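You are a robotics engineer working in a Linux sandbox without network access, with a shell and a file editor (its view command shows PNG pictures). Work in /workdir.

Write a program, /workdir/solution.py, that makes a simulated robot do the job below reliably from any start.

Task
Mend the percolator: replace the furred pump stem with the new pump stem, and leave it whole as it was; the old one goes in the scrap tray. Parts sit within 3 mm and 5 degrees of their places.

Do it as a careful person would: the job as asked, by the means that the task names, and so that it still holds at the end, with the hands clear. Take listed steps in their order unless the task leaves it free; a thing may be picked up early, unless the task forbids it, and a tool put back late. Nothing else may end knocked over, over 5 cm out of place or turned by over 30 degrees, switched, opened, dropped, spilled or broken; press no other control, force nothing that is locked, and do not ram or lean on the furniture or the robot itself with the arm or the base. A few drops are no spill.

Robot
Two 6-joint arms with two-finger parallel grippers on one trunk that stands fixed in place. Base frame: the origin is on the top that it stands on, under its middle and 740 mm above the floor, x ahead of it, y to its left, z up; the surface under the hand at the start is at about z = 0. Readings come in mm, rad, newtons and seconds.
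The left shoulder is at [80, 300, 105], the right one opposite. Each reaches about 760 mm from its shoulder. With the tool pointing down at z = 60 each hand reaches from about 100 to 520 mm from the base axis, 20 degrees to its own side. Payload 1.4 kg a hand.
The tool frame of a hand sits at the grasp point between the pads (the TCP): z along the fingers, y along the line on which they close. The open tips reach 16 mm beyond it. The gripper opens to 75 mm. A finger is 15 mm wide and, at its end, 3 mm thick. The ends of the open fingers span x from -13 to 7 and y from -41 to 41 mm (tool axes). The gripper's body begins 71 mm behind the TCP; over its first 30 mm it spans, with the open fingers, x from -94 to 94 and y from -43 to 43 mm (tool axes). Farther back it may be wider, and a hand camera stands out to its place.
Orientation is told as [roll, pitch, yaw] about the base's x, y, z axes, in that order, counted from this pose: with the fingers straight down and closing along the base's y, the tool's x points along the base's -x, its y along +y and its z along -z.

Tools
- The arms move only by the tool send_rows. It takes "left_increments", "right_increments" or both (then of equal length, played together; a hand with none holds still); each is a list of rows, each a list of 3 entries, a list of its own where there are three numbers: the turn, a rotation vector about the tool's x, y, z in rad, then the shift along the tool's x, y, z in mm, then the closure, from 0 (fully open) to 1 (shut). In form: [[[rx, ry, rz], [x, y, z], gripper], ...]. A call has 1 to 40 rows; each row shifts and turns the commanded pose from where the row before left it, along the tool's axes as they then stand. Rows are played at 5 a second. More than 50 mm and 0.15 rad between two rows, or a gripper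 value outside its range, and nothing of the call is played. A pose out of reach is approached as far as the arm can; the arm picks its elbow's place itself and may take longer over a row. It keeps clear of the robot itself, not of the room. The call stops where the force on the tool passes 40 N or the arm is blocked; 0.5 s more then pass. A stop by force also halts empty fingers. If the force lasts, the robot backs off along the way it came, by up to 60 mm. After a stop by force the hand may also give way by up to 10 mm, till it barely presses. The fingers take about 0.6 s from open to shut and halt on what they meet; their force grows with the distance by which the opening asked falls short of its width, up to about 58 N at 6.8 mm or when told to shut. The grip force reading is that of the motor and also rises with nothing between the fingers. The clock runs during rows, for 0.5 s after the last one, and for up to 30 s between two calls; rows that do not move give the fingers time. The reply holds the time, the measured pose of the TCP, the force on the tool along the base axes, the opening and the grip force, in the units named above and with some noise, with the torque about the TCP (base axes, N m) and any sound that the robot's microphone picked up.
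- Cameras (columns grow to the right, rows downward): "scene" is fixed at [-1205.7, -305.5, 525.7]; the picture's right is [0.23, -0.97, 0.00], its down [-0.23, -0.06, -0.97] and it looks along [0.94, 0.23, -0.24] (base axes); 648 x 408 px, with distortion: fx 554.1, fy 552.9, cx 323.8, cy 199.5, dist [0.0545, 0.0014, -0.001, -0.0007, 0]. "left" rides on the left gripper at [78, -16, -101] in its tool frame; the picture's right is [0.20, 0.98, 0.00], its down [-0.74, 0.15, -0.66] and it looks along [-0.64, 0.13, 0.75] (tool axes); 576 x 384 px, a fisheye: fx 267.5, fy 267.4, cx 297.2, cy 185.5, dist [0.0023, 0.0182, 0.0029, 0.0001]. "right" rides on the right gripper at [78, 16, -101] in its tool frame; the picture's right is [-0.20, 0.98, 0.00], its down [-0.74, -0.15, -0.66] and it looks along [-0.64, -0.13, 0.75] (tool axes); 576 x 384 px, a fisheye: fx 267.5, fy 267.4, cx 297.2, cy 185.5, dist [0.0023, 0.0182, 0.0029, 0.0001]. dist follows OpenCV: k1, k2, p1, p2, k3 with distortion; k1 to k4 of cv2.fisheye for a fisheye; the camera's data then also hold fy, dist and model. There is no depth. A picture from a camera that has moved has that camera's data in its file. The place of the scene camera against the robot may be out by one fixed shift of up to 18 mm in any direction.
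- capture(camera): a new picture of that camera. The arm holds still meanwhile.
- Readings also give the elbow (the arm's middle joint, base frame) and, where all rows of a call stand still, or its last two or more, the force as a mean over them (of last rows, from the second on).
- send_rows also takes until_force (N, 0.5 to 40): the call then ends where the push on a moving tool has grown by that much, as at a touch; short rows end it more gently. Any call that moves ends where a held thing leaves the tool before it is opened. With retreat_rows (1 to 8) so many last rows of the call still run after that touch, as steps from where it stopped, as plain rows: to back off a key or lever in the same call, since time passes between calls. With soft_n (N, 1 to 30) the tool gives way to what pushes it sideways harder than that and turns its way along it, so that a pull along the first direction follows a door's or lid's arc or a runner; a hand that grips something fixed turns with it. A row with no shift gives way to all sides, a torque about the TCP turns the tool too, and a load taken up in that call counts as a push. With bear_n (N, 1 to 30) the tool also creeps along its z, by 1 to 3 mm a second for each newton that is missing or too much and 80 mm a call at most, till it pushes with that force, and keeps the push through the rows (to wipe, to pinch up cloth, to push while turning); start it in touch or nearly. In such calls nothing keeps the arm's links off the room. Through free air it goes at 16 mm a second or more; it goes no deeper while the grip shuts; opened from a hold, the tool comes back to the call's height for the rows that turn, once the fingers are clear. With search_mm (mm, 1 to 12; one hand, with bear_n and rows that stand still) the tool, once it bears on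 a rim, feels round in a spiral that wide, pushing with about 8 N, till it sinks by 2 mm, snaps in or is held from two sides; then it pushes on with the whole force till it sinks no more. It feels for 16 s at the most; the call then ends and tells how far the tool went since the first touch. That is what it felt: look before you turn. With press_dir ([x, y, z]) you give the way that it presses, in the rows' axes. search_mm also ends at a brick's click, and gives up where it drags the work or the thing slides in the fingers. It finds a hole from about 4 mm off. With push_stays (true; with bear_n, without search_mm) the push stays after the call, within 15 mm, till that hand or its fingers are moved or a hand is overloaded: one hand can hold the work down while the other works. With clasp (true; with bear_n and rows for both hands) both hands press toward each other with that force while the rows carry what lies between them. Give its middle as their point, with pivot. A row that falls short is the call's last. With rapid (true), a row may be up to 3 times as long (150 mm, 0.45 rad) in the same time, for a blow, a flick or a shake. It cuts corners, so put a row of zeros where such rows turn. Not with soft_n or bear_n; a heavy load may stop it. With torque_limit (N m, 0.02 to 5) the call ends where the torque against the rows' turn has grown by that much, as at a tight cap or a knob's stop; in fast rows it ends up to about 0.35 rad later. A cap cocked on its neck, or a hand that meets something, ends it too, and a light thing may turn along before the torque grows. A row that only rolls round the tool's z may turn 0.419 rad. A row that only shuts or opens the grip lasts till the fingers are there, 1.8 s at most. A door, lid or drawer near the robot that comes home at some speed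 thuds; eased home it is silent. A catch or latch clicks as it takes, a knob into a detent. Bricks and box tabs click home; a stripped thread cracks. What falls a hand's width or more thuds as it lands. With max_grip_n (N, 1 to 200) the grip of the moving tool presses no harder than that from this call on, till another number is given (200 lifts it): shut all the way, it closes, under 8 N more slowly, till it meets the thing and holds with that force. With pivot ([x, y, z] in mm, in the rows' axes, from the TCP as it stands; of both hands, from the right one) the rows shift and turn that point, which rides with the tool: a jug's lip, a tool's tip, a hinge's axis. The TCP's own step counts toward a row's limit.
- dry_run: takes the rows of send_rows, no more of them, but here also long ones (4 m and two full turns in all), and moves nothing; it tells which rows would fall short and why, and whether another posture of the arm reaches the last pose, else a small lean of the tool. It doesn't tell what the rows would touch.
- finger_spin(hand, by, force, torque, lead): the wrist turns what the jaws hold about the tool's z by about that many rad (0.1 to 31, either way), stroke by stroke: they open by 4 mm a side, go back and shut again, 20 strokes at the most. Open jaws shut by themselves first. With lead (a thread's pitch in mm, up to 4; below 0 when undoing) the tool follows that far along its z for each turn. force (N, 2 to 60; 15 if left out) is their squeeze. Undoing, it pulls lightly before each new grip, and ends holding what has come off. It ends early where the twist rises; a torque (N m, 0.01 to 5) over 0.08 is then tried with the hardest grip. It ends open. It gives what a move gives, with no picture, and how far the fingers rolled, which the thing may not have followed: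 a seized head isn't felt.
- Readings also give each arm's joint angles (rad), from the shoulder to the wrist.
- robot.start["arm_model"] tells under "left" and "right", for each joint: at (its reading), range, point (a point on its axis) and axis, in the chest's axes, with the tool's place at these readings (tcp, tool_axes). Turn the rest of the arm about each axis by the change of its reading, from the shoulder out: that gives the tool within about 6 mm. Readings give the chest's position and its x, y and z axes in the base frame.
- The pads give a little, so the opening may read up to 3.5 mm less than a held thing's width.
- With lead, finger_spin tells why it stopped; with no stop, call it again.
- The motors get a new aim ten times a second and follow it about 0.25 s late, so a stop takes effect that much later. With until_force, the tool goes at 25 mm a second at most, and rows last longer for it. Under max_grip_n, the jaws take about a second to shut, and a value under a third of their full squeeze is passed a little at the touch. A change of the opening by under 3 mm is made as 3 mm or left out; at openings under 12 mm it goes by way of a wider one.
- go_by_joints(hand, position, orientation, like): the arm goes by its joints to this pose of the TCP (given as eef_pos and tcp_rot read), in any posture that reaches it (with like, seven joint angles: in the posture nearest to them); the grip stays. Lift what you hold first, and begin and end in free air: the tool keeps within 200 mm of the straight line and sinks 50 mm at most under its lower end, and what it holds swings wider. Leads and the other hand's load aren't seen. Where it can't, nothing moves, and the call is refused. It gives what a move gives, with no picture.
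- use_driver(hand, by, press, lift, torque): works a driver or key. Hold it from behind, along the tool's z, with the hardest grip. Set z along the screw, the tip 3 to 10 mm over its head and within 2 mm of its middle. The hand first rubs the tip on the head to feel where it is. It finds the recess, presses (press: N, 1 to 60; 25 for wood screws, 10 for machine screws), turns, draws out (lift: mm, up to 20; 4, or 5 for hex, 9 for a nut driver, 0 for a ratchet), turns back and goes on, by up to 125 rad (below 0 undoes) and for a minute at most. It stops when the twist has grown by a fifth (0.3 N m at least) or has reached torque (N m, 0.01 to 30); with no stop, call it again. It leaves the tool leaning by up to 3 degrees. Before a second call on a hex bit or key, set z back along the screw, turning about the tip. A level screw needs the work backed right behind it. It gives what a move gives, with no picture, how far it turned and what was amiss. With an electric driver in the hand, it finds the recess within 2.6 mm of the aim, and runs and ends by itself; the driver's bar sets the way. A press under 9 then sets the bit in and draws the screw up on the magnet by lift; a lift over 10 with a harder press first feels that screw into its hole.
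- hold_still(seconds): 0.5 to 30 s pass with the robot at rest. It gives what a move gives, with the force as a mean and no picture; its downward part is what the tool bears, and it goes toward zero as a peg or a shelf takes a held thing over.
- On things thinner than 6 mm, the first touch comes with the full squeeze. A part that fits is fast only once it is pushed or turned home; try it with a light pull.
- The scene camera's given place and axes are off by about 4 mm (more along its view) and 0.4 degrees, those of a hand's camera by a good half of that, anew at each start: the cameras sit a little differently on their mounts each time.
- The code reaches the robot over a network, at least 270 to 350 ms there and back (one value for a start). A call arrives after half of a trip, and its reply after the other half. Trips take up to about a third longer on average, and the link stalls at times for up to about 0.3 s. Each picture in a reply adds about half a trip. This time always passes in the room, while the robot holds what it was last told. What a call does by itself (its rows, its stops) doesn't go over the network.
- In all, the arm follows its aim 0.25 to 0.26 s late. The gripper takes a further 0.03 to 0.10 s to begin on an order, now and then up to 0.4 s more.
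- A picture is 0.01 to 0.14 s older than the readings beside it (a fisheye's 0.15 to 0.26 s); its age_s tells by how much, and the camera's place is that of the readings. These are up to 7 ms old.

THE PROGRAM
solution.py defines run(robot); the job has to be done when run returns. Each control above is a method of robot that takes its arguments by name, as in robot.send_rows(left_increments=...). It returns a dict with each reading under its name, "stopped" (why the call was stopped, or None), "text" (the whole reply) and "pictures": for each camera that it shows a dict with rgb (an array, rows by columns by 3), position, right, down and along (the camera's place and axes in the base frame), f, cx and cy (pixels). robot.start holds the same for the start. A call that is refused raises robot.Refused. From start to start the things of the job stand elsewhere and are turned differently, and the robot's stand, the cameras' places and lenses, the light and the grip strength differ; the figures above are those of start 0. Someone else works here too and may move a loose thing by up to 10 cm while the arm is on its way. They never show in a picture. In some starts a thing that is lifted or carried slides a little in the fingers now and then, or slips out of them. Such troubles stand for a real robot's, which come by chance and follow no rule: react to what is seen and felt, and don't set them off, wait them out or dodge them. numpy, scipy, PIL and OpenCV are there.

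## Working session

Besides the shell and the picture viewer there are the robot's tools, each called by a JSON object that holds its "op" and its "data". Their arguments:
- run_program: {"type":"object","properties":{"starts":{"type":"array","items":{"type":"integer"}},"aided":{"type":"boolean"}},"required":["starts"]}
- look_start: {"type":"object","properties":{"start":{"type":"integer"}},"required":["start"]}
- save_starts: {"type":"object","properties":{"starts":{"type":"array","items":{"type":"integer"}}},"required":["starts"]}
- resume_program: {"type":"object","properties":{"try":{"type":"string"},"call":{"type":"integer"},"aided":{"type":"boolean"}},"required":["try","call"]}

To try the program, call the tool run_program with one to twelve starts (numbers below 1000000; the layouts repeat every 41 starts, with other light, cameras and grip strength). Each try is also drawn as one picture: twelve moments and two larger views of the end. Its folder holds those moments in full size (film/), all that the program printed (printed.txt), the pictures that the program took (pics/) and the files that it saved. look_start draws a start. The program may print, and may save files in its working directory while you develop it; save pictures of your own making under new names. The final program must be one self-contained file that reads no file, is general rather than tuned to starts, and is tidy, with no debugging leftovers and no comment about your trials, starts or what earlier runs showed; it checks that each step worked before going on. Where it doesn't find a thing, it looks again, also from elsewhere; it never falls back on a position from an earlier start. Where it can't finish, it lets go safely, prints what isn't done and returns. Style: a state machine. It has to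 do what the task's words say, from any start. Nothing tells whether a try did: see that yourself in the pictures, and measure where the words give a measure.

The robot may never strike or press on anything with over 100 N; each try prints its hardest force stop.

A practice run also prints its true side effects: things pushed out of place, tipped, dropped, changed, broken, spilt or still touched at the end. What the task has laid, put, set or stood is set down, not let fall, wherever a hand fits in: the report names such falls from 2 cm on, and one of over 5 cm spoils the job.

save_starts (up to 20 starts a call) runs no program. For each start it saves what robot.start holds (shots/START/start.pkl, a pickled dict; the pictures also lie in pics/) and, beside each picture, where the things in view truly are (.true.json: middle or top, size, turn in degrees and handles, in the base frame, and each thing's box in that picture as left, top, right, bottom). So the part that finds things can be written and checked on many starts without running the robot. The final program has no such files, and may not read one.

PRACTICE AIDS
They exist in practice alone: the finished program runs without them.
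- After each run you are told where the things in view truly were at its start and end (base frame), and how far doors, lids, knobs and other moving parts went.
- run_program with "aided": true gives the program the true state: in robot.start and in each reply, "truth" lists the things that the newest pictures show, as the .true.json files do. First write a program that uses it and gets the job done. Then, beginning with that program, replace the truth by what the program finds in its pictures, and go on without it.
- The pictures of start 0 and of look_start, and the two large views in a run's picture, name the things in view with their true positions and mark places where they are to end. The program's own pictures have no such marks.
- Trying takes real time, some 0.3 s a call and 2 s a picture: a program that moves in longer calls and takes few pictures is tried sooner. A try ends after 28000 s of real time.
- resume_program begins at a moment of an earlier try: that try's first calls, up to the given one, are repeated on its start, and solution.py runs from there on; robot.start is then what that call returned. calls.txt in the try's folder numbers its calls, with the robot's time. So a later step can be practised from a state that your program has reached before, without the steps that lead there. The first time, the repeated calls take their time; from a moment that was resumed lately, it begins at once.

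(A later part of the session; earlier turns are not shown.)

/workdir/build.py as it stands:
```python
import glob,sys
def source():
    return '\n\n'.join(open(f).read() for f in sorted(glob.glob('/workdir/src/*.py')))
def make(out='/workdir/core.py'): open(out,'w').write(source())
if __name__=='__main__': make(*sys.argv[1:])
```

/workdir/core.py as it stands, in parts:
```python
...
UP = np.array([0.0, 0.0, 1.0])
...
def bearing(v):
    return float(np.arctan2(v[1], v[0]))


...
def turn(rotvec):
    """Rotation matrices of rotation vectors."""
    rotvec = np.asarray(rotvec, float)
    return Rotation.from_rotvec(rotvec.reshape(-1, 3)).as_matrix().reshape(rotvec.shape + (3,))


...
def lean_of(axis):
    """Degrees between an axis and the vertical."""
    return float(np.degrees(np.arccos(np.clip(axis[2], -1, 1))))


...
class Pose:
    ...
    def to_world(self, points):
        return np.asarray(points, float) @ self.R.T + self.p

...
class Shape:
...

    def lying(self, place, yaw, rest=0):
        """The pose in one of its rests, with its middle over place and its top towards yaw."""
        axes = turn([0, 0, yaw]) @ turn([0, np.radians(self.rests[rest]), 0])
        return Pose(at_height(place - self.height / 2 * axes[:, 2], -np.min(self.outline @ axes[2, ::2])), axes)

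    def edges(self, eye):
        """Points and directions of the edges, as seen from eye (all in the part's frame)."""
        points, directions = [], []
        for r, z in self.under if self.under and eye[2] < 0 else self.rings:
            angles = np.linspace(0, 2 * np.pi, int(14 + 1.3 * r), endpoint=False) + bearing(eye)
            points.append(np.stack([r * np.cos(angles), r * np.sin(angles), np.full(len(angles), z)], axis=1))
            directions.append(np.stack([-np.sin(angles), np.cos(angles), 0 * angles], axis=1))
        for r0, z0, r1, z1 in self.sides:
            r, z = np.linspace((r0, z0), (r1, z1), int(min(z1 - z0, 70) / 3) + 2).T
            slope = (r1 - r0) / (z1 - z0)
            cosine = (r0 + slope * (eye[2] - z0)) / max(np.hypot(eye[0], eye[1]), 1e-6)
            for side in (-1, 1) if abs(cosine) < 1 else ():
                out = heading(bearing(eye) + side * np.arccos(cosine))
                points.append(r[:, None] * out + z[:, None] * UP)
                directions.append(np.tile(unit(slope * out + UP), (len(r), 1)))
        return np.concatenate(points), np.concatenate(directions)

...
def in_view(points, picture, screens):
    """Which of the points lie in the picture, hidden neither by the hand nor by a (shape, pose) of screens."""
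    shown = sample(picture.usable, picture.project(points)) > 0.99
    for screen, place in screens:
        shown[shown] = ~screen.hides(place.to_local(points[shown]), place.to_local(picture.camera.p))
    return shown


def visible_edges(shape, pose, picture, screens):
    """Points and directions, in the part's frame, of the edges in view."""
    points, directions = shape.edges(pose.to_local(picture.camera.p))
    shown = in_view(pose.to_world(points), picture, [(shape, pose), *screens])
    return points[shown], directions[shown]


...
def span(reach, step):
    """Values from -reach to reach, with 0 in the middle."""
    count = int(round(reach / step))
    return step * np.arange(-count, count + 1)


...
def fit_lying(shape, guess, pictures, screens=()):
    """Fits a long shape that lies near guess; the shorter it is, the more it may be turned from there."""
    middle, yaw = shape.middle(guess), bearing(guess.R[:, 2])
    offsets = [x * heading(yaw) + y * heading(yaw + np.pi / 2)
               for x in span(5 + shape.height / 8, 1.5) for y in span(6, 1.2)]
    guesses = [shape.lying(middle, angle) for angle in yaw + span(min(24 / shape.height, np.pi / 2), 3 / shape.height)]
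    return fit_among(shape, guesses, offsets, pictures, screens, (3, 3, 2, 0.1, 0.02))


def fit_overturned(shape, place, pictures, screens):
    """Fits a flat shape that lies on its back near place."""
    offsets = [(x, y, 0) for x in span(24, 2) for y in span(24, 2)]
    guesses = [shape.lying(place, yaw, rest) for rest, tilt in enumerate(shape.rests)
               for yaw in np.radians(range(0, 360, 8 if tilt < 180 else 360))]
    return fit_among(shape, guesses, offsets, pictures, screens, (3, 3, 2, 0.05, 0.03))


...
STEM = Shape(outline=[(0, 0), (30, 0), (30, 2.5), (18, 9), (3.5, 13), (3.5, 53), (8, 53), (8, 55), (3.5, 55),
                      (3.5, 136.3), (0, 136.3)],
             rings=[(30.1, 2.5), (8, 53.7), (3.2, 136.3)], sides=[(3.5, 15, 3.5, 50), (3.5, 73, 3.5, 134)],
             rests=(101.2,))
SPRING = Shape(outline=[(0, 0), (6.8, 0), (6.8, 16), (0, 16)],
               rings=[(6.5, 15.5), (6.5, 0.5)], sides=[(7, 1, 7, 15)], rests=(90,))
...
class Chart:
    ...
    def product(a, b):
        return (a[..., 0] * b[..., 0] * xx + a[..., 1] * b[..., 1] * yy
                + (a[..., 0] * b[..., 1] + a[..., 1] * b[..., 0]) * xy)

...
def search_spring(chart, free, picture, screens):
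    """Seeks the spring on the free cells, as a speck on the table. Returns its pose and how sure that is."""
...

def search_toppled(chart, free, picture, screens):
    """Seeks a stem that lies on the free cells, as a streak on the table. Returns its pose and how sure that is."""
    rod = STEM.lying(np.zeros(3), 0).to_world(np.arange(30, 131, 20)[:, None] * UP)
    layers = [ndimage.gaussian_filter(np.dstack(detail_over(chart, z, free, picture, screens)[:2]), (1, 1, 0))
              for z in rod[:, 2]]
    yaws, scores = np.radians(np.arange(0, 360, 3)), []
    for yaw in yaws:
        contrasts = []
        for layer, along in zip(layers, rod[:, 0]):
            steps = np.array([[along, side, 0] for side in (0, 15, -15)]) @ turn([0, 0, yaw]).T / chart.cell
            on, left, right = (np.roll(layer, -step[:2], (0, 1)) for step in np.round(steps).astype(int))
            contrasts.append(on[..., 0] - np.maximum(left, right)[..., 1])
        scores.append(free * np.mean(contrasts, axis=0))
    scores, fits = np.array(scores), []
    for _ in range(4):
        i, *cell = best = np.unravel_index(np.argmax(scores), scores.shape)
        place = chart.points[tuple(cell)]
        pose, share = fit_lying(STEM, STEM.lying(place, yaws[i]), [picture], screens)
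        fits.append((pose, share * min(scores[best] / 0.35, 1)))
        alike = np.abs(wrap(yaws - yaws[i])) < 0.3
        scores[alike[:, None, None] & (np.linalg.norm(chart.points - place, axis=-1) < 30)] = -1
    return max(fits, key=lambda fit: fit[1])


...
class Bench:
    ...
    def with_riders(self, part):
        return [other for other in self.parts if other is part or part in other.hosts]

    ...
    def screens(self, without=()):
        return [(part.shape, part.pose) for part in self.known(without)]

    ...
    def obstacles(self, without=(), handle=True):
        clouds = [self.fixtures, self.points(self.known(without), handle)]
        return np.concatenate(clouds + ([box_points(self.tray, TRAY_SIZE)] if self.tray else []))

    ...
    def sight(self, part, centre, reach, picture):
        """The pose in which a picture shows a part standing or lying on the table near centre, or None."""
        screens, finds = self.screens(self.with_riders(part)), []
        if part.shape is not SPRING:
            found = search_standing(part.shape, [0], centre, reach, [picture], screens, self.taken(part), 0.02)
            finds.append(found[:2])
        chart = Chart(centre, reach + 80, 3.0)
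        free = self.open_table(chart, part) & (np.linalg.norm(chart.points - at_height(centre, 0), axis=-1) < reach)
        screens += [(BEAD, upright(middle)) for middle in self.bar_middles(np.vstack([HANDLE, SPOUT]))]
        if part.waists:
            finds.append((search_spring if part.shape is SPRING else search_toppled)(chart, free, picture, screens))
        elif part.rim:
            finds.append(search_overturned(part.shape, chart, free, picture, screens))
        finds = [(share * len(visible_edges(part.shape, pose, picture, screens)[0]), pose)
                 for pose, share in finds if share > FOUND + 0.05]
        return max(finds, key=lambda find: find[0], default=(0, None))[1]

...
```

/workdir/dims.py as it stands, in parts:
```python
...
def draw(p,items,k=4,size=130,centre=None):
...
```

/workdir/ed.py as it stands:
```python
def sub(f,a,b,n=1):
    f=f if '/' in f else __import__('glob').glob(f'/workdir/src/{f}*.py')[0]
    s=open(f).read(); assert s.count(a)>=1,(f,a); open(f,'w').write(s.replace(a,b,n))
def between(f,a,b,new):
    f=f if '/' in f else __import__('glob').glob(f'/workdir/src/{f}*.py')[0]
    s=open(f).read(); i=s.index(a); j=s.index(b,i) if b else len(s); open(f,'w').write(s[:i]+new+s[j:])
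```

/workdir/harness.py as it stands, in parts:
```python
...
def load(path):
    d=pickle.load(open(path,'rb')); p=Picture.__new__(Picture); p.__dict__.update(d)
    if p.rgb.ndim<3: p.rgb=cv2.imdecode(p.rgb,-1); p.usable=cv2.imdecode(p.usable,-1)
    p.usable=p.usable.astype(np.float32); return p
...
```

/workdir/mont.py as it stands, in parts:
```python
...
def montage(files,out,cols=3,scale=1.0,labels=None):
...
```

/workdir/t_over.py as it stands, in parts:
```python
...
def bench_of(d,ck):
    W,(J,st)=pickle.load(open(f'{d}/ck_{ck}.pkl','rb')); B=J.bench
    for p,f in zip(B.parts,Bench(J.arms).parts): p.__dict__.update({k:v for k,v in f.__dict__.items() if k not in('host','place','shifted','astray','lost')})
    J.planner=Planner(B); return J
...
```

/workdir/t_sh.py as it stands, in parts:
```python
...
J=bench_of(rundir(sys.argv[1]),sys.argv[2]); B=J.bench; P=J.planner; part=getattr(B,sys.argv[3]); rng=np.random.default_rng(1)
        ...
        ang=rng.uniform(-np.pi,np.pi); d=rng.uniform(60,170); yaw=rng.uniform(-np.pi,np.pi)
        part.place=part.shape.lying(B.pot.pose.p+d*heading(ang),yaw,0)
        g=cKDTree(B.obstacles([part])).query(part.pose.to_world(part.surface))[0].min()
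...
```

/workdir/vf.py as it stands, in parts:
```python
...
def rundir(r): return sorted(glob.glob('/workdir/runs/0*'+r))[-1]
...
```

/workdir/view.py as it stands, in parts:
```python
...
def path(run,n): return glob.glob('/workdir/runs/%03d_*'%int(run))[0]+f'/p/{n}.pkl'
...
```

```bash
cd /workdir && cp -r src src_081 && grep -n "lying(" src/*.py | cut -c1-140 && cat > e_tmp.py <<'EOF'
from ed import *
sub('25','''    def lying(self, place, yaw, rest=0):
        """The pose in one of its rests, with its middle over place and its top towards yaw."""
        axes = turn([0, 0, yaw]) @ turn([0, np.radians(self.rests[rest]), 0])
''','''    def lying(self, place, yaw, tilt=None):
        """The pose at that tilt or else in its first rest, with its middle over place and its top towards yaw."""
        axes = turn([0, 0, yaw]) @ turn([0, np.radians(tilt or self.rests[0]), 0])
''')
sub('25','''    guesses = [shape.lying(place, yaw, rest) for rest, tilt in enumerate(shape.rests)
''','''    guesses = [shape.lying(place, yaw, tilt) for tilt in shape.rests
''')
sub('25','''    """Fits a long shape that lies near guess; the shorter it is, the more it may be turned from there."""
    middle, yaw = shape.middle(guess), bearing(guess.R[:, 2])
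''','''    """Fits a long shape that lies flat or propped near guess; the shorter it is, the more it may be turned."""
    middle, yaw, tilt = shape.middle(guess), bearing(guess.R[:, 2]), lean_of(guess.R[:, 2])
    tilts = [None, *(tilt + span(6, 3) if shape.propped(guess) else ())]
''')
sub('25','''    guesses = [shape.lying(middle, angle) for angle in yaw + span(min(24 / shape.height, np.pi / 2), 3 / shape.height)]
''','''    yaws = yaw + span(min(24 / shape.height, np.pi / 2), 3 / shape.height)
    guesses = [shape.lying(middle, *angles) for angles in itertools.product(yaws, tilts)]
''')
sub('25','''    def edges(self, eye):
''','''    def propped(self, pose):
        """Whether something has to hold up its top where it lies so."""
        return 45 < lean_of(pose.R[:, 2]) < self.rests[0] - 6

    def edges(self, eye):
''')
sub('45','''def search_toppled(chart, free, picture, screens):
    """Seeks a stem that lies on the free cells, as a streak on the table. Returns its pose and how sure that is."""
    rod = STEM.lying(np.zeros(3), 0).to_world(np.arange(30, 131, 20)[:, None] * UP)
''','''def search_toppled(chart, free, picture, screens, tilt):
    """Seeks a stem that lies at that tilt on the free cells, as a streak. Returns its pose and how sure that is."""
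    rod = STEM.lying(np.zeros(3), 0, tilt).to_world(np.arange(30, 131, 20)[:, None] * UP)
''')
sub('45','''STEM.lying(place, yaws[i]), [picture]''','''STEM.lying(place, yaws[i], tilt), [picture]''')
sub('26','rests=(101.2,))','rests=(101.2, 86, 73, 60))')
sub('50','''        if part.waists:
            finds.append((search_spring if part.shape is SPRING else search_toppled)(chart, free, picture, screens))
''','''        if part.shape is STEM:
            props = cKDTree(self.obstacles(self.with_riders(part)))
            for tilt in STEM.rests:
                pose, share = search_toppled(chart, free, picture, screens, tilt)
                if not STEM.propped(pose) or props.query(pose.to_world(part.surface))[0].min() < 12:
                    finds.append((pose, share))
        elif part.shape is SPRING:
            finds.append(search_spring(chart, free, picture, screens))
''')
EOF
python e_tmp.py && python build.py core.py && sed -i 's/heading(ang),yaw,0)/heading(ang),yaw)/' t_sh.py && cat > t_prop.py <<'EOF'
"""t_prop.py RUN ck part key first last"""
from t_over import *
d=rundir(sys.argv[1]); J=bench_of(d,sys.argv[2]); B=J.bench; part=getattr(B,sys.argv[3]); O=[];L=[]
_st=core.search_toppled
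def st(*a):
    r=_st(*a); print('    ',a[-1],(STEM.middle(r[0])-c).round(),'q %.2f tilt %.0f yaw %.0f n %d'%(r[1],lean_of(r[0].R[:,2]),np.degrees(bearing(r[0].R[:,2])),len(visible_edges(STEM,r[0],a[2],a[3])[0]))) if r[1]>0.3 else 0; return r
core.search_toppled=st
for n in range(int(sys.argv[5]),int(sys.argv[6])):
    if not os.path.exists(f'{d}/p/{n}.pkl'): continue
    p=load(f'{d}/p/{n}.pkl'); t=[t for k,t in p.T.items() if sys.argv[4] in k][0]; c=np.array(t['centre'],float)
    t0=time.time(); pose=B.sight(part,p.camera.p,450,p)
    print(n,'view' if in_view(c[None],p,B.screens([part]))[0] else '-   ','true tilt',t['tilt'],None if pose is None else ((STEM.middle(pose)-c).round(),round(lean_of(pose.R[:,2]))),'%.0fs'%(time.time()-t0),flush=True)
    if pose is not None: O.append(draw(p,[(part.shape,pose)],3,130));L.append(str(n))
if O: montage(O[:12],f'v/m{sys.argv[5]}.png',4,1,L[:12])
EOF
python t_prop.py 81_start270 295 old furred 296 325 > o1.txt 2>&1 & python t_prop.py 81_start270 295 old furred 325 356 > o2.txt 2>&1; wait; cat o1.txt o2.txt
```

```text
src/25_shapes.py:15:    def lying(self, place, yaw, rest=0):
src/25_shapes.py:191:def fit_lying(shape, guess, pictures, screens=()):
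src/25_shapes.py:196:    guesses = [shape.lying(middle, angle) for angle in yaw + span(min(24 / shape.height, np.pi / 2), 3 / shape.height)]
src/25_shapes.py:203:    guesses = [shape.lying(place, yaw, rest) for rest, tilt in enumerate(shape.rests)
src/25_shapes.py:211:            fit_lying(SPRING, SPRING.lying(place, 0), pictures, screens)]
src/45_search.py:118:    rod = STEM.lying(np.zeros(3), 0).to_world(np.arange(30, 131, 20)[:, None] * UP)
src/45_search.py:133:        pose, share = fit_lying(STEM, STEM.lying(place, yaws[i]), [picture], screens)
src/45_search.py:143:    _, odd, _ = detail_over(chart, shape.lying(np.zeros(3), 0).p[2], table, picture, screens)
src/60_job.py:238:            pose, share = fit_lying(STEM, part.place, pictures, screens)
     101.2 [   3. -223.  -40.] q 0.41 tilt 102 yaw -91 n 77
     86 [  -3. -233.  -12.] q 0.41 tilt 79 yaw -92 n 99
     73 [  -5. -201.   -1.] q 0.36 tilt 67 yaw 94 n 116
     60 [  68. -166.    6.] q 0.44 tilt 59 yaw 116 n 115
297 view true tilt 65 None 12s
     101.2 [129. 159. -40.] q 0.44 tilt 101 yaw 19 n 49
     86 [116. 146. -28.] q 0.62 tilt 92 yaw 22 n 71
     73 [134. 151. -13.] q 0.48 tilt 79 yaw -157 n 128
     60 [ 75. 120.  -0.] q 0.46 tilt 66 yaw -149 n 102
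299 -    true tilt 65 (array([116., 146., -28.]), 92) 12s
     101.2 [206. 176. -36.] q 0.44 tilt 100 yaw 11 n 56
     86 [194. 174. -23.] q 0.46 tilt 89 yaw -170 n 94
     73 [188. 172. -10.] q 0.53 tilt 76 yaw -169 n 98
     60 [173. 168.  -0.] q 0.51 tilt 66 yaw -169 n 100
301 view true tilt 65 None 12s
     101.2 [-24. -13. -37.] q 0.40 tilt 101 yaw -19 n 56
     86 [ -3.  -9. -18.] q 0.49 tilt 79 yaw 160 n 114
     73 [-3.  0.  0.] q 0.71 tilt 65 yaw 153 n 131
     60 [-249. -263.    0.] q 0.38 tilt 66 yaw 60 n 119
303 view true tilt 65 (array([-3.,  0.,  0.]), 65) 13s
     60 [ -44. -172.    8.] q 0.46 tilt 57 yaw 136 n 136
305 -    true tilt 65 None 12s
     101.2 [-356. -268.  -40.] q 0.70 tilt 103 yaw -97 n 49
     86 [-351. -253.  -30.] q 0.58 tilt 94 yaw -98 n 76
     73 [-348. -249.   -7.] q 0.44 tilt 73 yaw 74 n 102
     60 [45. -8.  2.] q 0.65 tilt 63 yaw 151 n 103
307 view true tilt 65 (array([-351., -253.,  -30.]), 94) 11s
     73 [  92. -165.   -5.] q 0.36 tilt 73 yaw -22 n 34
     60 [  97. -163.    8.] q 0.48 tilt 58 yaw 144 n 85
309 -    true tilt 65 None 11s
     101.2 [ -13. -302.  -39.] q 0.46 tilt 101 yaw -72 n 66
     73 [ -27. -301.   -8.] q 0.47 tilt 73 yaw 105 n 140
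     60 [ -42. -241.    7.] q 0.52 tilt 57 yaw 119 n 117
312 -    true tilt 65 None 12s
     101.2 [ -5.  60. -39.] q 0.43 tilt 101 yaw -44 n 45
     86 [  0.  29. -25.] q 0.45 tilt 89 yaw -55 n 49
     60 [ 57. -50.   7.] q 0.40 tilt 57 yaw -104 n 139
315 -    true tilt 65 None 12s
     101.2 [-339. -192.  -42.] q 0.37 tilt 101 yaw -110 n 60
     86 [-327. -182.  -41.] q 0.58 tilt 103 yaw -108 n 62
     73 [-334. -189.  -40.] q 0.48 tilt 101 yaw -112 n 59
     60 [-298. -120.    6.] q 0.48 tilt 57 yaw 54 n 115
318 view true tilt 65 (array([-327., -182.,  -41.]), 103) 11s
     101.2 [ 43. -48. -38.] q 0.32 tilt 101 yaw 16 n 86
     86 [ 41. -37. -38.] q 0.35 tilt 100 yaw 21 n 85
     73 [ 51. -42.  -0.] q 0.37 tilt 66 yaw -162 n 131
     60 [ 41. -27.   8.] q 0.49 tilt 54 yaw -156 n 109
320 -    true tilt 65 None 12s
     60 [-155.  -51.   12.] q 0.42 tilt 54 yaw 115 n 124
322 view true tilt 65 None 11s
     101.2 [ 69. -38. -39.] q 0.36 tilt 102 yaw -19 n 58
     73 [ 52. -12.  -1.] q 0.49 tilt 66 yaw 146 n 90
     60 [38. -3.  5.] q 0.60 tilt 59 yaw 152 n 106
324 view true tilt 65 None 12s
     101.2 [-354.  268.  -38.] q 0.54 tilt 101 yaw 97 n 57
     86 [-245.  210.  -17.] q 0.38 tilt 83 yaw 75 n 102
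     73 [-234.  229.    1.] q 0.46 tilt 68 yaw -94 n 131
     60 [ 37. -36.   6.] q 0.50 tilt 59 yaw -156 n 117
328 -    true tilt 65 None 12s
     73 [-133. -106.   -1.] q 0.32 tilt 67 yaw -116 n 79
     60 [ -35. -285.    9.] q 0.48 tilt 54 yaw -144 n 113
330 view true tilt 65 None 11s
     101.2 [  3. -17. -36.] q 0.35 tilt 100 yaw 169 n 95
     86 [ -4.  -6. -15.] q 0.45 tilt 78 yaw 160 n 112
     73 [-2.  1.  0.] q 0.66 tilt 65 yaw 153 n 135
     60 [-223.  -95.    5.] q 0.46 tilt 61 yaw 52 n 109
333 view true tilt 65 (array([-2.,  1.,  0.]), 65) 12s
     60 [308. 357.   3.] q 0.31 tilt 64 yaw -127 n 112
335 -    true tilt 65 None 12s
     73 [149.  45.  -1.] q 0.49 tilt 67 yaw -129 n 139
     60 [ 202. -118.    4.] q 0.52 tilt 58 yaw -166 n 115
337 -    true tilt 65 None 10s
     60 [179. -92.   4.] q 0.31 tilt 59 yaw 143 n 130
339 -    true tilt 65 None 10s
     101.2 [  90. -216.  -40.] q 0.38 tilt 101 yaw -65 n 66
     86 [  91. -217.  -39.] q 0.39 tilt 101 yaw -67 n 66
     73 [  -6. -260.   -9.] q 0.44 tilt 76 yaw 92 n 120
     60 [  62. -162.    8.] q 0.50 tilt 57 yaw 110 n 112
341 view true tilt 65 None 12s
     101.2 [124. 156. -39.] q 0.40 tilt 101 yaw 19 n 43
     86 [116. 146. -28.] q 0.51 tilt 92 yaw 23 n 71
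     73 [110. 140.  -6.] q 0.40 tilt 75 yaw -156 n 126
     60 [ 74. 118.  -0.] q 0.35 tilt 66 yaw -148 n 79
343 -    true tilt 65 None 12s
     101.2 [255. 186. -36.] q 0.48 tilt 100 yaw -170 n 58
     86 [202. 175. -26.] q 0.48 tilt 92 yaw -170 n 86
     73 [177. 170.  -9.] q 0.50 tilt 76 yaw -169 n 100
     60 [-1. -0. -2.] q 0.67 tilt 64 yaw 152 n 110
345 view true tilt 65 (array([-1., -0., -2.]), 64) 11s
     101.2 [  2. -17. -33.] q 0.37 tilt 99 yaw 170 n 95
     86 [ -4.  -5. -13.] q 0.47 tilt 78 yaw 160 n 114
     73 [-1.  0. -0.] q 0.69 tilt 64 yaw 152 n 136
     60 [-230.  -95.    1.] q 0.47 tilt 63 yaw 53 n 111
347 view true tilt 65 (array([-1.,  0., -0.]), 64) 12s
     60 [ -44. -177.    7.] q 0.41 tilt 55 yaw 118 n 130
349 -    true tilt 65 None 12s
     101.2 [ 70. -32. -37.] q 0.59 tilt 101 yaw -27 n 39
     86 [ 71. -31. -38.] q 0.48 tilt 100 yaw -27 n 40
     73 [101. -43.  -1.] q 0.48 tilt 67 yaw 142 n 115
     60 [ -36. -174.    6.] q 0.60 tilt 57 yaw 109 n 82
351 view true tilt 65 (array([ 70., -32., -37.]), 101) 11s
     86 [-42.  22. -23.] q 0.33 tilt 89 yaw -27 n 33
     73 [-2.  2. -2.] q 0.46 tilt 66 yaw 153 n 99
     60 [-2.  2. -2.] q 0.55 tilt 66 yaw 153 n 100
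353 view true tilt 65 (array([-2.,  2., -2.]), 66) 11s
     101.2 [-14.   4. -38.] q 0.42 tilt 101 yaw -26 n 49
     73 [-5.  3. -2.] q 0.41 tilt 67 yaw 152 n 119
     60 [-1.  2. -1.] q 0.64 tilt 64 yaw 152 n 118
355 view true tilt 65 (array([-1.,  2., -1.]), 64) 11s
```

```bash
cd /workdir && ls src src_081 && diff -r src src_081 | head -200 && cat conf.json && wc -l src/*
```

```text
src:
00_head.py
10_geometry.py
20_pictures.py
25_shapes.py
26_parts.py
30_arm.py
40_room.py
45_search.py
50_bench.py
55_plan.py
60_job.py

src_081:
00_head.py
10_geometry.py
20_pictures.py
25_shapes.py
26_parts.py
30_arm.py
40_room.py
45_search.py
50_bench.py
55_plan.py
60_job.py
diff -r src/25_shapes.py src_081/25_shapes.py
15,17c15,17
<     def lying(self, place, yaw, tilt=None):
<         """The pose at that tilt or else in its first rest, with its middle over place and its top towards yaw."""
<         axes = turn([0, 0, yaw]) @ turn([0, np.radians(tilt or self.rests[0]), 0])
---
>     def lying(self, place, yaw, rest=0):
>         """The pose in one of its rests, with its middle over place and its top towards yaw."""
>         axes = turn([0, 0, yaw]) @ turn([0, np.radians(self.rests[rest]), 0])
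20,23d19
<     def propped(self, pose):
<         """Whether something has to hold up its top where it lies so."""
<         return 45 < lean_of(pose.R[:, 2]) < self.rests[0] - 6
< 
196,198c192,193
<     """Fits a long shape that lies flat or propped near guess; the shorter it is, the more it may be turned."""
<     middle, yaw, tilt = shape.middle(guess), bearing(guess.R[:, 2]), lean_of(guess.R[:, 2])
<     tilts = [None, *(tilt + span(6, 3) if shape.propped(guess) else ())]
---
>     """Fits a long shape that lies near guess; the shorter it is, the more it may be turned from there."""
>     middle, yaw = shape.middle(guess), bearing(guess.R[:, 2])
201,202c196
<     yaws = yaw + span(min(24 / shape.height, np.pi / 2), 3 / shape.height)
<     guesses = [shape.lying(middle, *angles) for angles in itertools.product(yaws, tilts)]
---
>     guesses = [shape.lying(middle, angle) for angle in yaw + span(min(24 / shape.height, np.pi / 2), 3 / shape.height)]
209c203
<     guesses = [shape.lying(place, yaw, tilt) for tilt in shape.rests
---
>     guesses = [shape.lying(place, yaw, rest) for rest, tilt in enumerate(shape.rests)
diff -r src/26_parts.py src_081/26_parts.py
15c15
<              rests=(101.2, 86, 73, 60))
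---
>              rests=(101.2,))
diff -r src/45_search.py src_081/45_search.py
116,118c116,118
< def search_toppled(chart, free, picture, screens, tilt):
<     """Seeks a stem that lies at that tilt on the free cells, as a streak. Returns its pose and how sure that is."""
<     rod = STEM.lying(np.zeros(3), 0, tilt).to_world(np.arange(30, 131, 20)[:, None] * UP)
---
> def search_toppled(chart, free, picture, screens):
>     """Seeks a stem that lies on the free cells, as a streak on the table. Returns its pose and how sure that is."""
>     rod = STEM.lying(np.zeros(3), 0).to_world(np.arange(30, 131, 20)[:, None] * UP)
133c133
<         pose, share = fit_lying(STEM, STEM.lying(place, yaws[i], tilt), [picture], screens)
---
>         pose, share = fit_lying(STEM, STEM.lying(place, yaws[i]), [picture], screens)
diff -r src/50_bench.py src_081/50_bench.py
184,191c184,185
<         if part.shape is STEM:
<             props = cKDTree(self.obstacles(self.with_riders(part)))
<             for tilt in STEM.rests:
<                 pose, share = search_toppled(chart, free, picture, screens, tilt)
<                 if not STEM.propped(pose) or props.query(pose.to_world(part.surface))[0].min() < 12:
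<                     finds.append((pose, share))
<         elif part.shape is SPRING:
<             finds.append(search_spring(chart, free, picture, screens))
---
>         if part.waists:
>             finds.append((search_spring if part.shape is SPRING else search_toppled)(chart, free, picture, screens))
{}
    39 src/00_head.py
   158 src/10_geometry.py
   202 src/20_pictures.py
   231 src/25_shapes.py
    26 src/26_parts.py
   155 src/30_arm.py
   133 src/40_room.py
   244 src/45_search.py
   227 src/50_bench.py
   378 src/55_plan.py
   705 src/60_job.py
  2498 total
```

```bash
cd /workdir && cat src/55_plan.py
```

```text
class Move:
    """An arm's errand: a part goes onto a host, or to a spot on the table or in the tray.

    The swings turn the hand from straight outward where it takes and gives the part.
    It keeps its pitch, unless a give_pitch is to right a fallen part.
    """

    def __init__(self, arm, part, pitch, take_swing, give_swing=0.0, host=None, spot=None, give_pitch=None):
        self.arm, self.part, self.host, self.spot = arm, part, host, spot
        self.pitch, self.take_swing, self.give_swing, self.give_pitch = pitch, take_swing, give_swing, give_pitch
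        self.rights, self.fallen = give_pitch is not None, part.fallen
        self.opening, self.give_roll = part.opening, 0.0
        self.brace = None  # where the other hand holds the pot meanwhile

    def grasp(self, pose):
        """The tool's pose on the part where it stands at pose."""
        return self.part.grasp(pose.p, self.arm.outward(pose.p) + self.take_swing, self.pitch)

    def holding(self, grip, base):
        """The tool's pose that has the part, which is at grip in the tool frame, rest on the point base."""
        pitch = self.give_pitch if self.rights else self.pitch
        axes = pointing(self.arm.outward(base) + self.give_swing, pitch, self.give_roll)
        if not self.rights:
            axes = turn_between((axes @ grip.R)[:, 2], UP) @ axes
        return Pose(base - self.part.footing(Pose(np.zeros(3), axes) * grip), axes)

    @property
    def end(self):
        """Where the part's base is to come."""
        return self.spot if self.host is None else self.host.pose.p + self.part.seat * UP


class Righting(Move):
    """An errand that takes a long part as it lies, at a waist so far from its base.

    The hand leans round the part's axis by tilt degrees.
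    """

    def __init__(self, arm, part, pitch, take_swing, waist, tilt, give_pitch=0, give_swing=0.0, spot=None):
        super().__init__(arm, part, pitch, take_swing, give_swing, spot=spot, give_pitch=give_pitch)
        self.waist, self.tilt = waist, tilt

    def giving(self, pitch, swing, spot):
        return Righting(self.arm, self.part, self.pitch, self.take_swing, self.waist, self.tilt, pitch, swing, spot)

    def grasp(self, pose):
        """The tool's pose on the part where it lies at pose, with the lower fingertip just over the table."""
        part, yaw = self.part, self.arm.outward(pose.p) + self.take_swing
        yaw += wrap(part.sides * (bearing(pose.R[:, 2]) - yaw)) / part.sides
        waist, lean = pose.to_world(self.waist * UP), turn(np.radians(self.tilt) * pose.R[:, 2])
        grasp = Pose(waist, lean) * part.grasp(at_height(waist, -part.floor), yaw, self.pitch).shifted(-waist)
        tips = grasp.to_world([(x, side * (self.opening / 2 + 3), 16) for x in (6, -4) for side in (-1, 1)])
        return grasp.shifted(lean[:, 2] / lean[2, 2] * (2.5 - tips[:, 2].min()))

    def fits(self, pose):
        """Whether the fingertips come far enough round the part, and the fingers miss a stem's collar and foot."""
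        grasp = pose.inverse() * self.grasp(pose)
        x, y, z = grasp.to_local(self.part.surface).T
        between = (z < 16) & (x < 9) & (x > np.minimum(0.56 * z, 0.85 * z) - 15)
        if self.part.shape is STEM and np.any(between & (np.abs(y) > 5)):
            return False
        return self.tilt == 0 or np.dot(grasp.to_world([1, 0, 16])[:2], unit(pose.R[2, :2])) < -4


class Flip(Move):
    """An errand that turns a flat part back onto its base. The fingers pinch its rim, one on either face.

    They point along the bearing angle in its plane and dip by so many degrees towards its top.
    side tells which of them is on that face.
    """

    DEPTH = 13.0  # mm by which the fingertips pass the rim

    def __init__(self, arm, part, angle, dip, side, give_swing=0.0, spot=None):
        super().__init__(arm, part, None, angle, give_swing, spot=spot, give_pitch=60)
        self.dip, self.side = dip, side
        self.opening, self.give_roll = part.rim + 42, 90 * side

    def astride(self, dip, depth):
        """The tool's pose in the part's frame, with the rim midway between the fingers."""
        axes = turn([0, 0, self.take_swing]) @ turn([0, np.radians(90 - dip), 0]) @ turn([0, 0, self.side * np.pi / 2])
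        rim = at_height(-self.part.shape.radius * heading(self.take_swing), self.part.rim / 2)
        return Pose(rim + (depth - 16) * axes[:, 2], axes)

    def skimming(self, pose):
        """The pose, shifted along its y axis if need be, so that the lower fingertip is clear of the table."""
        across = pose.R[:, 1] * np.sign(pose.R[2, 1])
        tip = pose.p + 16 * pose.R[:, 2] - (self.opening / 2 + 3) * across
        return pose.shifted(across * max(2.5 - tip[2], 0) / max(across[2], 0.1))

    def grasp(self, pose, depth=DEPTH):
        return self.skimming(pose * self.astride(self.dip, depth))

    def gets_under(self, pose):
        """Whether the lower finger has room between the rim and the table."""
        shift = self.grasp(pose).p - (pose * self.astride(self.dip, self.DEPTH)).p
        return length(shift) < (self.opening - self.part.rim) / 2 - 1

    @property
    def grip(self):
        return self.astride(self.part.slope, self.DEPTH).inverse()

    def leaving(self):
        """The poses by which the open hand lets the rim down to the table and draws out from under it."""
        axes = self.holding(self.grip, self.spot).R
        level = unit(at_height(axes[:, 2], 0))
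        low = self.skimming(Pose(self.spot - (self.part.shape.radius + 25) * level, axes))
        return [low, low.shifted(-30 * level), low.shifted(-35 * level + 50 * UP)]


class Planner:
    """Chooses the next move, and how to make it with the most room."""

    PITCHES = np.arange(10, 71, 5)
    SWINGS = np.radians([0, -15, 15, -30, 30, -45, 45, -60, 60])
    HANDY = 12.0
    MOST_TILT = 26.0  # degrees from which a part tips onto its base by itself

    def __init__(self, bench):
        self.bench = bench
        self.least_ease = 6.0
        self.snags = []  # poses of the tool at which a step has failed

    def failures(self, point, axes=None):
        """How often a hand has failed over this point, or there with these axes."""
        return sum(length((snag.p - point)[:2]) < 40 and (axes is None or snag.angle_to(Pose(point, axes)) < 0.2)
                   for snag in self.snags)

    def lift(self, part, base, host):
        """How far a part at base has to rise to be clear of its host."""
        bench = self.bench
        if host is None:
            return 35.0
        return max(bench.top(host.root, bench.with_riders(part)) + 12 - base[2], 35.0)

    def ways(self, arm, part, base, host):
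        """For each pitch, the merit of the best swing of a hand on the part at base, and that swing."""
        bench = self.bench
        near = [] if host is None else bench.with_riders(host.root)
        space = bench.space(arm, part.opening, near, bench.with_riders(part), other_pose=bench.other(arm).rest)
        lift = self.lift(part, base, host) * UP
        grasps = [part.grasp(base, arm.outward(base) + swing, pitch) for pitch in self.PITCHES for swing in self.SWINGS]
        ease = space.ease([[grasp, grasp.shifted(lift / 2), grasp.shifted(1.1 * lift + 10 * UP)] for grasp in grasps])
        ease = ease.reshape(len(self.PITCHES), -1)
        flattest = 70 if host is None else 35 if part is bench.lid else 50  # a flat push on the lid slides the pot
        usable = (ease > self.least_ease) & (self.PITCHES[:, None] <= flattest)
        failures = np.reshape([self.failures(grasp.p, grasp.R) for grasp in grasps], ease.shape)
        merit = np.where(usable, ease - 8 * np.abs(self.SWINGS) - 6 * failures, -np.inf)
        return merit.max(axis=1) - 0.15 * np.abs(self.PITCHES - part.pitch), self.SWINGS[merit.argmax(axis=1)]

    def passable(self, move, held):
        """Whether there is a way for the hand with the part in it."""
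        bench, arm, part = self.bench, move.arm, move.part
        grasp = move.grasp(part.pose)
        start = arm.aim if held else grasp.shifted(self.lift(part, part.pose.p, part.host) * UP)
        grip = grasp.inverse() * part.pose
        end = move.holding(grip, move.end + self.lift(part, move.end, move.host) * UP)
        space = bench.space(arm, part.width, gone=bench.with_riders(part), other_pose=bench.other(arm).rest,
                            held=grip.to_world(surface_points(part.shape.outline, 12.0)))
        return space.route(start, end) is not None

    def best(self, moves, held=False):
        """The passable one of the (merit, move) pairs that has the most merit, or None."""
        ranked = sorted(moves, key=lambda entry: -entry[0])
        return next((move for merit, move in ranked if merit > -np.inf and self.passable(move, held)), None)

    def direct(self, part, host=None, spot=None):
        """The best move of a part onto its host or to a spot, or None."""
        base = spot if host is None else host.pose.p + part.seat * UP
        moves = []
        for arm in self.bench.arms:
            (take, take_swing), (give, give_swing) = (self.ways(arm, part, part.pose.p, part.host),
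                                                      self.ways(arm, part, base, host))
            i = np.argmax(take + give)
            move = Move(arm, part, self.PITCHES[i], take_swing[i], give_swing[i], host, spot)
            moves.append((take[i] + give[i], move))
        return self.best(moves)

    def handiness(self, arm, part, spots):
        """How easily the arm works on the part at each of these spots."""
        bench = self.bench
        holds = [(part, 0), (part, 40)] + [(bench.spring, 55), (bench.spring, 170)] * (part.shape is STEM)
        space = bench.space(arm, 75.0, gone=bench.with_riders(part), other_pose=bench.other(arm).rest)
        return space.ease([[held.grasp(spot + z * UP, arm.outward(spot), held.pitch) for held, z in holds]
                           for spot in spots])

    def to_table(self, part, user, wish, carriers, taken=None):
        """The best move of a part to a spot near wish that is handy for the arm user, or None.

        taken is the move that the part is already held for.
        """
        bench, moves = self.bench, []
        spots = bench.free_spots(part, user)
        if not len(spots):
            return None
        handiness = self.handiness(user, part, spots) - 10 * np.array([self.failures(spot) for spot in spots])
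        worth = handiness - 20 * (handiness < self.HANDY) - 0.04 * np.linalg.norm(spots - wish, axis=1)
        for arm in carriers:
            if taken is None:
                take, swings = self.ways(arm, part, part.pose.p, part.host)
            else:
                take, swings = np.where(self.PITCHES == taken.pitch, 0, -np.inf), 0 * self.PITCHES
            space = bench.space(arm, part.opening, gone=bench.with_riders(part), other_pose=bench.other(arm).rest)
            for i in np.argsort(-take)[:min(5, np.isfinite(take).sum())]:
                grasps = [part.grasp(spot, arm.outward(spot), self.PITCHES[i]) for spot in spots]
                ease = space.ease([[grasp, grasp.shifted(50 * UP)] for grasp in grasps])
                merit = np.where(ease > self.least_ease, take[i] + ease + worth, -np.inf)
                moves.append((merit.max(), Move(arm, part, self.PITCHES[i], swings[i], spot=spots[merit.argmax()])))
        return self.best(moves, taken is not None)

    def righting(self, part):
        """A move that stands a fallen part up, or else lays it down where that is easier, or None."""
        bench, moves = self.bench, []
        for arm in bench.arms:
            space = bench.space(arm, part.opening, bench.with_riders(part), other_pose=bench.other(arm).rest)
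            spots = bench.free_spots(part, arm)
            if not len(spots):
                continue
            costs = 0.03 * np.linalg.norm(spots - part.pose.p, axis=1) - self.handiness(arm, part, spots)
            along = bearing(part.pose.R[:, 2]) - arm.outward(part.pose.p)
            swings = along + np.arange(part.sides) * 2 * np.pi / part.sides
            for pitch, swing in itertools.product(range(-35, 46, 5), swings):
                moves += self.rightings(space, *self.taking(space, part, pitch, swing), spots[np.argsort(costs)[:8]])
        return self.best(moves)

    def taking(self, space, part, pitch, swing):
        """The merit of the best way to take a fallen part with this pitch and swing, and that move."""
        moves = [Righting(space.arm, part, pitch, swing, waist, tilt)
                 for waist in part.waists for tilt in (0, -18, 18, -35, 35)]
        moves = [move for move in moves if move.fits(part.pose)]
        if not moves:
            return -np.inf, None
        grasps = [move.grasp(part.pose) for move in moves]
        ease = space.ease([[grasp, grasp.shifted(50 * UP)] for grasp in grasps])
        costs = [0.3 * abs(move.tilt) + 10 * (move.waist != part.waists[0]) + 6 * self.failures(grasp.p, grasp.R)
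                 for move, grasp in zip(moves, grasps)]
        merits = np.where(ease > self.least_ease, ease - costs, -np.inf)
        return merits.max(), moves[merits.argmax()]

    def rightings(self, space, merit, taking, spots):
        """(merit, move) pairs that take a fallen part as that move does, and give it at one of the spots."""
        if merit == -np.inf:
            return
        arm, part = space.arm, taking.part
        grip = taking.grasp(part.pose).inverse() * part.pose
        for give_pitch in range(-35, 66, 5):
            tilt = lean_of((pointing(0, give_pitch) @ grip.R)[:, 2])
            tilt = min(tilt, 180 - tilt) if part.shape is SPRING else tilt
            if tilt >= self.MOST_TILT and give_pitch != taking.pitch:
                continue
            choices = [taking.giving(give_pitch, swing, spot) for swing in np.radians([0, -90, 90]) for spot in spots]
            ends = [move.holding(grip, move.spot) for move in choices]
            ease = space.ease([[end, end.shifted(45 * UP)] for end in ends])
            sideways = [abs(np.cross(unit(end.p - arm.base), (end * grip).R[:, 2])[2]) for end in ends]
            i = np.argmax(ease + 15 * np.array(sideways))
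            if ease[i] > self.least_ease:
                yield min(merit, ease[i]) - 0.5 * tilt, choices[i]

    def flipping(self, part):
        """A move that turns a flat part back onto its base, or None."""
        bench, moves = self.bench, []
        for arm, side in itertools.product(bench.arms, (-1, 1)):
            takes = [Flip(arm, part, np.radians(angle), dip, side)
                     for angle in range(0, 360, 15) for dip in range(0, 41, 8)]
            takes = [move for move in takes if move.gets_under(part.pose)]
            gives = [Flip(arm, part, 0, 0, side, swing, spot)
                     for spot in bench.free_spots(part, arm) for swing in self.SWINGS]
            if not takes or not gives:
                continue
            space = bench.space(arm, takes[0].opening, [part], other_pose=bench.other(arm).rest)
            give_ease = space.ease([move.leaving() for move in gives])
            worth = give_ease - [0.03 * length(move.spot - part.pose.p) + 3 * abs(move.give_swing)
                                 + 10 * self.failures(move.spot) for move in gives]
            give = gives[np.argmax(np.where(give_ease > self.least_ease, worth, -np.inf))]
            ways = [[move.grasp(part.pose), move.grasp(part.pose, -30).shifted(20 * UP)] for move in takes]
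            for move, ease, (grasp, _) in zip(takes, space.ease(ways), ways):
                move.spot, move.give_swing = give.spot, give.give_swing
                cost = 0.4 * abs(move.dip - part.slope) + 6 * self.failures(grasp.p, grasp.R)
                if min(ease, give_ease.max()) > self.least_ease:
                    moves.append((ease + worth.max() - cost, move))
        return self.best(moves)

    def making_room(self, part, users):
        """A move that takes the nearest loose thing away from a fallen part."""
        apart, _, nearest = min((length((other.pose.p - part.pose.p)[:2]), other.name, other)
                                for other in self.bench.known([part, self.bench.pot]) if other.host is None)
        if apart > 200 or nearest.fallen:
            raise Trouble(f"there is no way to pick up the fallen {part.name}")
        return self.aside(nearest, users)

    def worker(self):
        """The arm that best reaches into the pot."""
        bench = self.bench
        base = bench.pot.pose.p + bench.old.seat * UP
        return max(bench.arms, key=lambda arm: self.ways(arm, bench.old, base, bench.pot)[0].max()
                   - 8 * np.dot(heading(bench.handle_bearing), unit(arm.base - base)))

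    def aside(self, part, users, carriers=None, taken=None):
        """A move that puts a part on the table: stems towards the tray, the rest out of the way."""
        for user in users:
            wish = at_height(self.bench.tray.p, 0) if part.shape is STEM else user.spot(-40, 280, 0)
            move = self.to_table(part, user, wish, carriers or self.bench.arms, taken)
            if move is not None:
                return move
        raise Trouble(f"there is no way to put the {part.name} aside")

    def again(self, move):
        """The move anew with its part in the hand: onto the host if that can still be reached, else aside."""
        merits, swings = self.ways(move.arm, move.part, move.end, move.host)
        same = self.PITCHES == move.pitch
        if merits[same] == -np.inf:
            return self.aside(move.part, [move.arm], [move.arm], move)
        move.give_swing = swings[same][0]
        return move

    def opening(self, users):
        """A move that takes the lid off, and leaves the other hand room on the handle."""
        bench = self.bench
        for arm in users:
            try:
                move = self.aside(bench.lid, users, [arm])
                move.brace = self.handle_grasp(bench.other(arm), move.grasp(bench.lid.pose))
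                return move
            except Trouble:
                continue
        raise Trouble("there is no room for one hand on the lid and one on the handle")

    def next_move(self):
        """The next move of the job, or None when it is done."""
        bench = self.bench
        worker = self.worker()
        users = [worker, bench.other(worker)]
        waiting = bench.waiting()
        for part in (bench.lid, bench.spreader, bench.spring, bench.new, bench.old):
            if part.fallen:
                return (self.flipping if part.rim else self.righting)(part) or self.making_room(part, users)
        if waiting and bench.lid.host is bench.pot:
            return self.opening(users)
        for part in (bench.spreader, bench.basket):
            if part.host is bench.old or part.host is bench.new and bench.new.astray:
                return self.aside(part, users)
        if bench.old.host is bench.pot:
            return self.aside(bench.old, users)
        for part, host in waiting:
            if part is bench.spring and host.host is bench.pot:
                return self.aside(host, users)
            if part is bench.spring:
                for stem in (part.root, host.root):
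                    unhandy = not stem.shifted and self.handiness(worker, stem, [stem.pose.p]) < self.HANDY
                    if stem.shape is STEM and (unhandy or self.failures(stem.pose.p) > 1):
                        stem.shifted = True
                        return self.aside(stem, users)
            if part is bench.spring and part.host is None:
                return self.direct(part, host) or self.righting(part) or self.making_room(part, users)
            return self.direct(part, host) or self.aside(part if part.root is bench.pot else part.root, users)
        if not bench.in_tray(bench.old):
            users.sort(key=lambda arm: length(arm.base - bench.tray.p))
            return self.direct(bench.old, spot=at_height(bench.tray.p, TRAY_FLOOR)) or self.aside(bench.old, users)
        return None

    def handle_grasp(self, arm, other_pose):
        """The arm's best pose on the pot's handle, while the other arm is at other_pose."""
        bench = self.bench
        other = bench.other(arm)
        space = Space(arm, HANDLE_OPENING, other, other_pose, bench.obstacles(handle=False), bench.bar_points(HANDLE))
        grasps, costs = [], []
        middles = bench.bar_middles(HANDLE)
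        slant = turn_between(UP, middles[5] - middles[9])
        for middle, pitch, swing in itertools.product(middles[5:9], range(20, 71, 10), range(-90, 91, 15)):
            axes = slant @ pointing(bench.handle_bearing + np.pi + np.radians(swing), pitch)
            grasps.append(Pose(middle - 5 * axes[:, 2], axes))
            x, y, z = grasps[-1].to_local(middles).T
            askew = np.abs(y[(z < 22) & (x < 14) & (x > np.minimum(z, 0) - 20)]).max()
            costs.append(0.05 * abs(swing) + 0.05 * abs(pitch - 50) + 0.05 * abs(middle[2] - 80) + 1.5 * askew)
        ease = space.ease([[grasp, grasp.shifted(-45 * grasp.R[:, 2])] for grasp in grasps])
        if ease.max() < 3:
            raise Trouble("there is no room for a hand on the pot's handle")
        return grasps[np.argmax(np.where(ease >= 3, ease - costs, -np.inf))]
```

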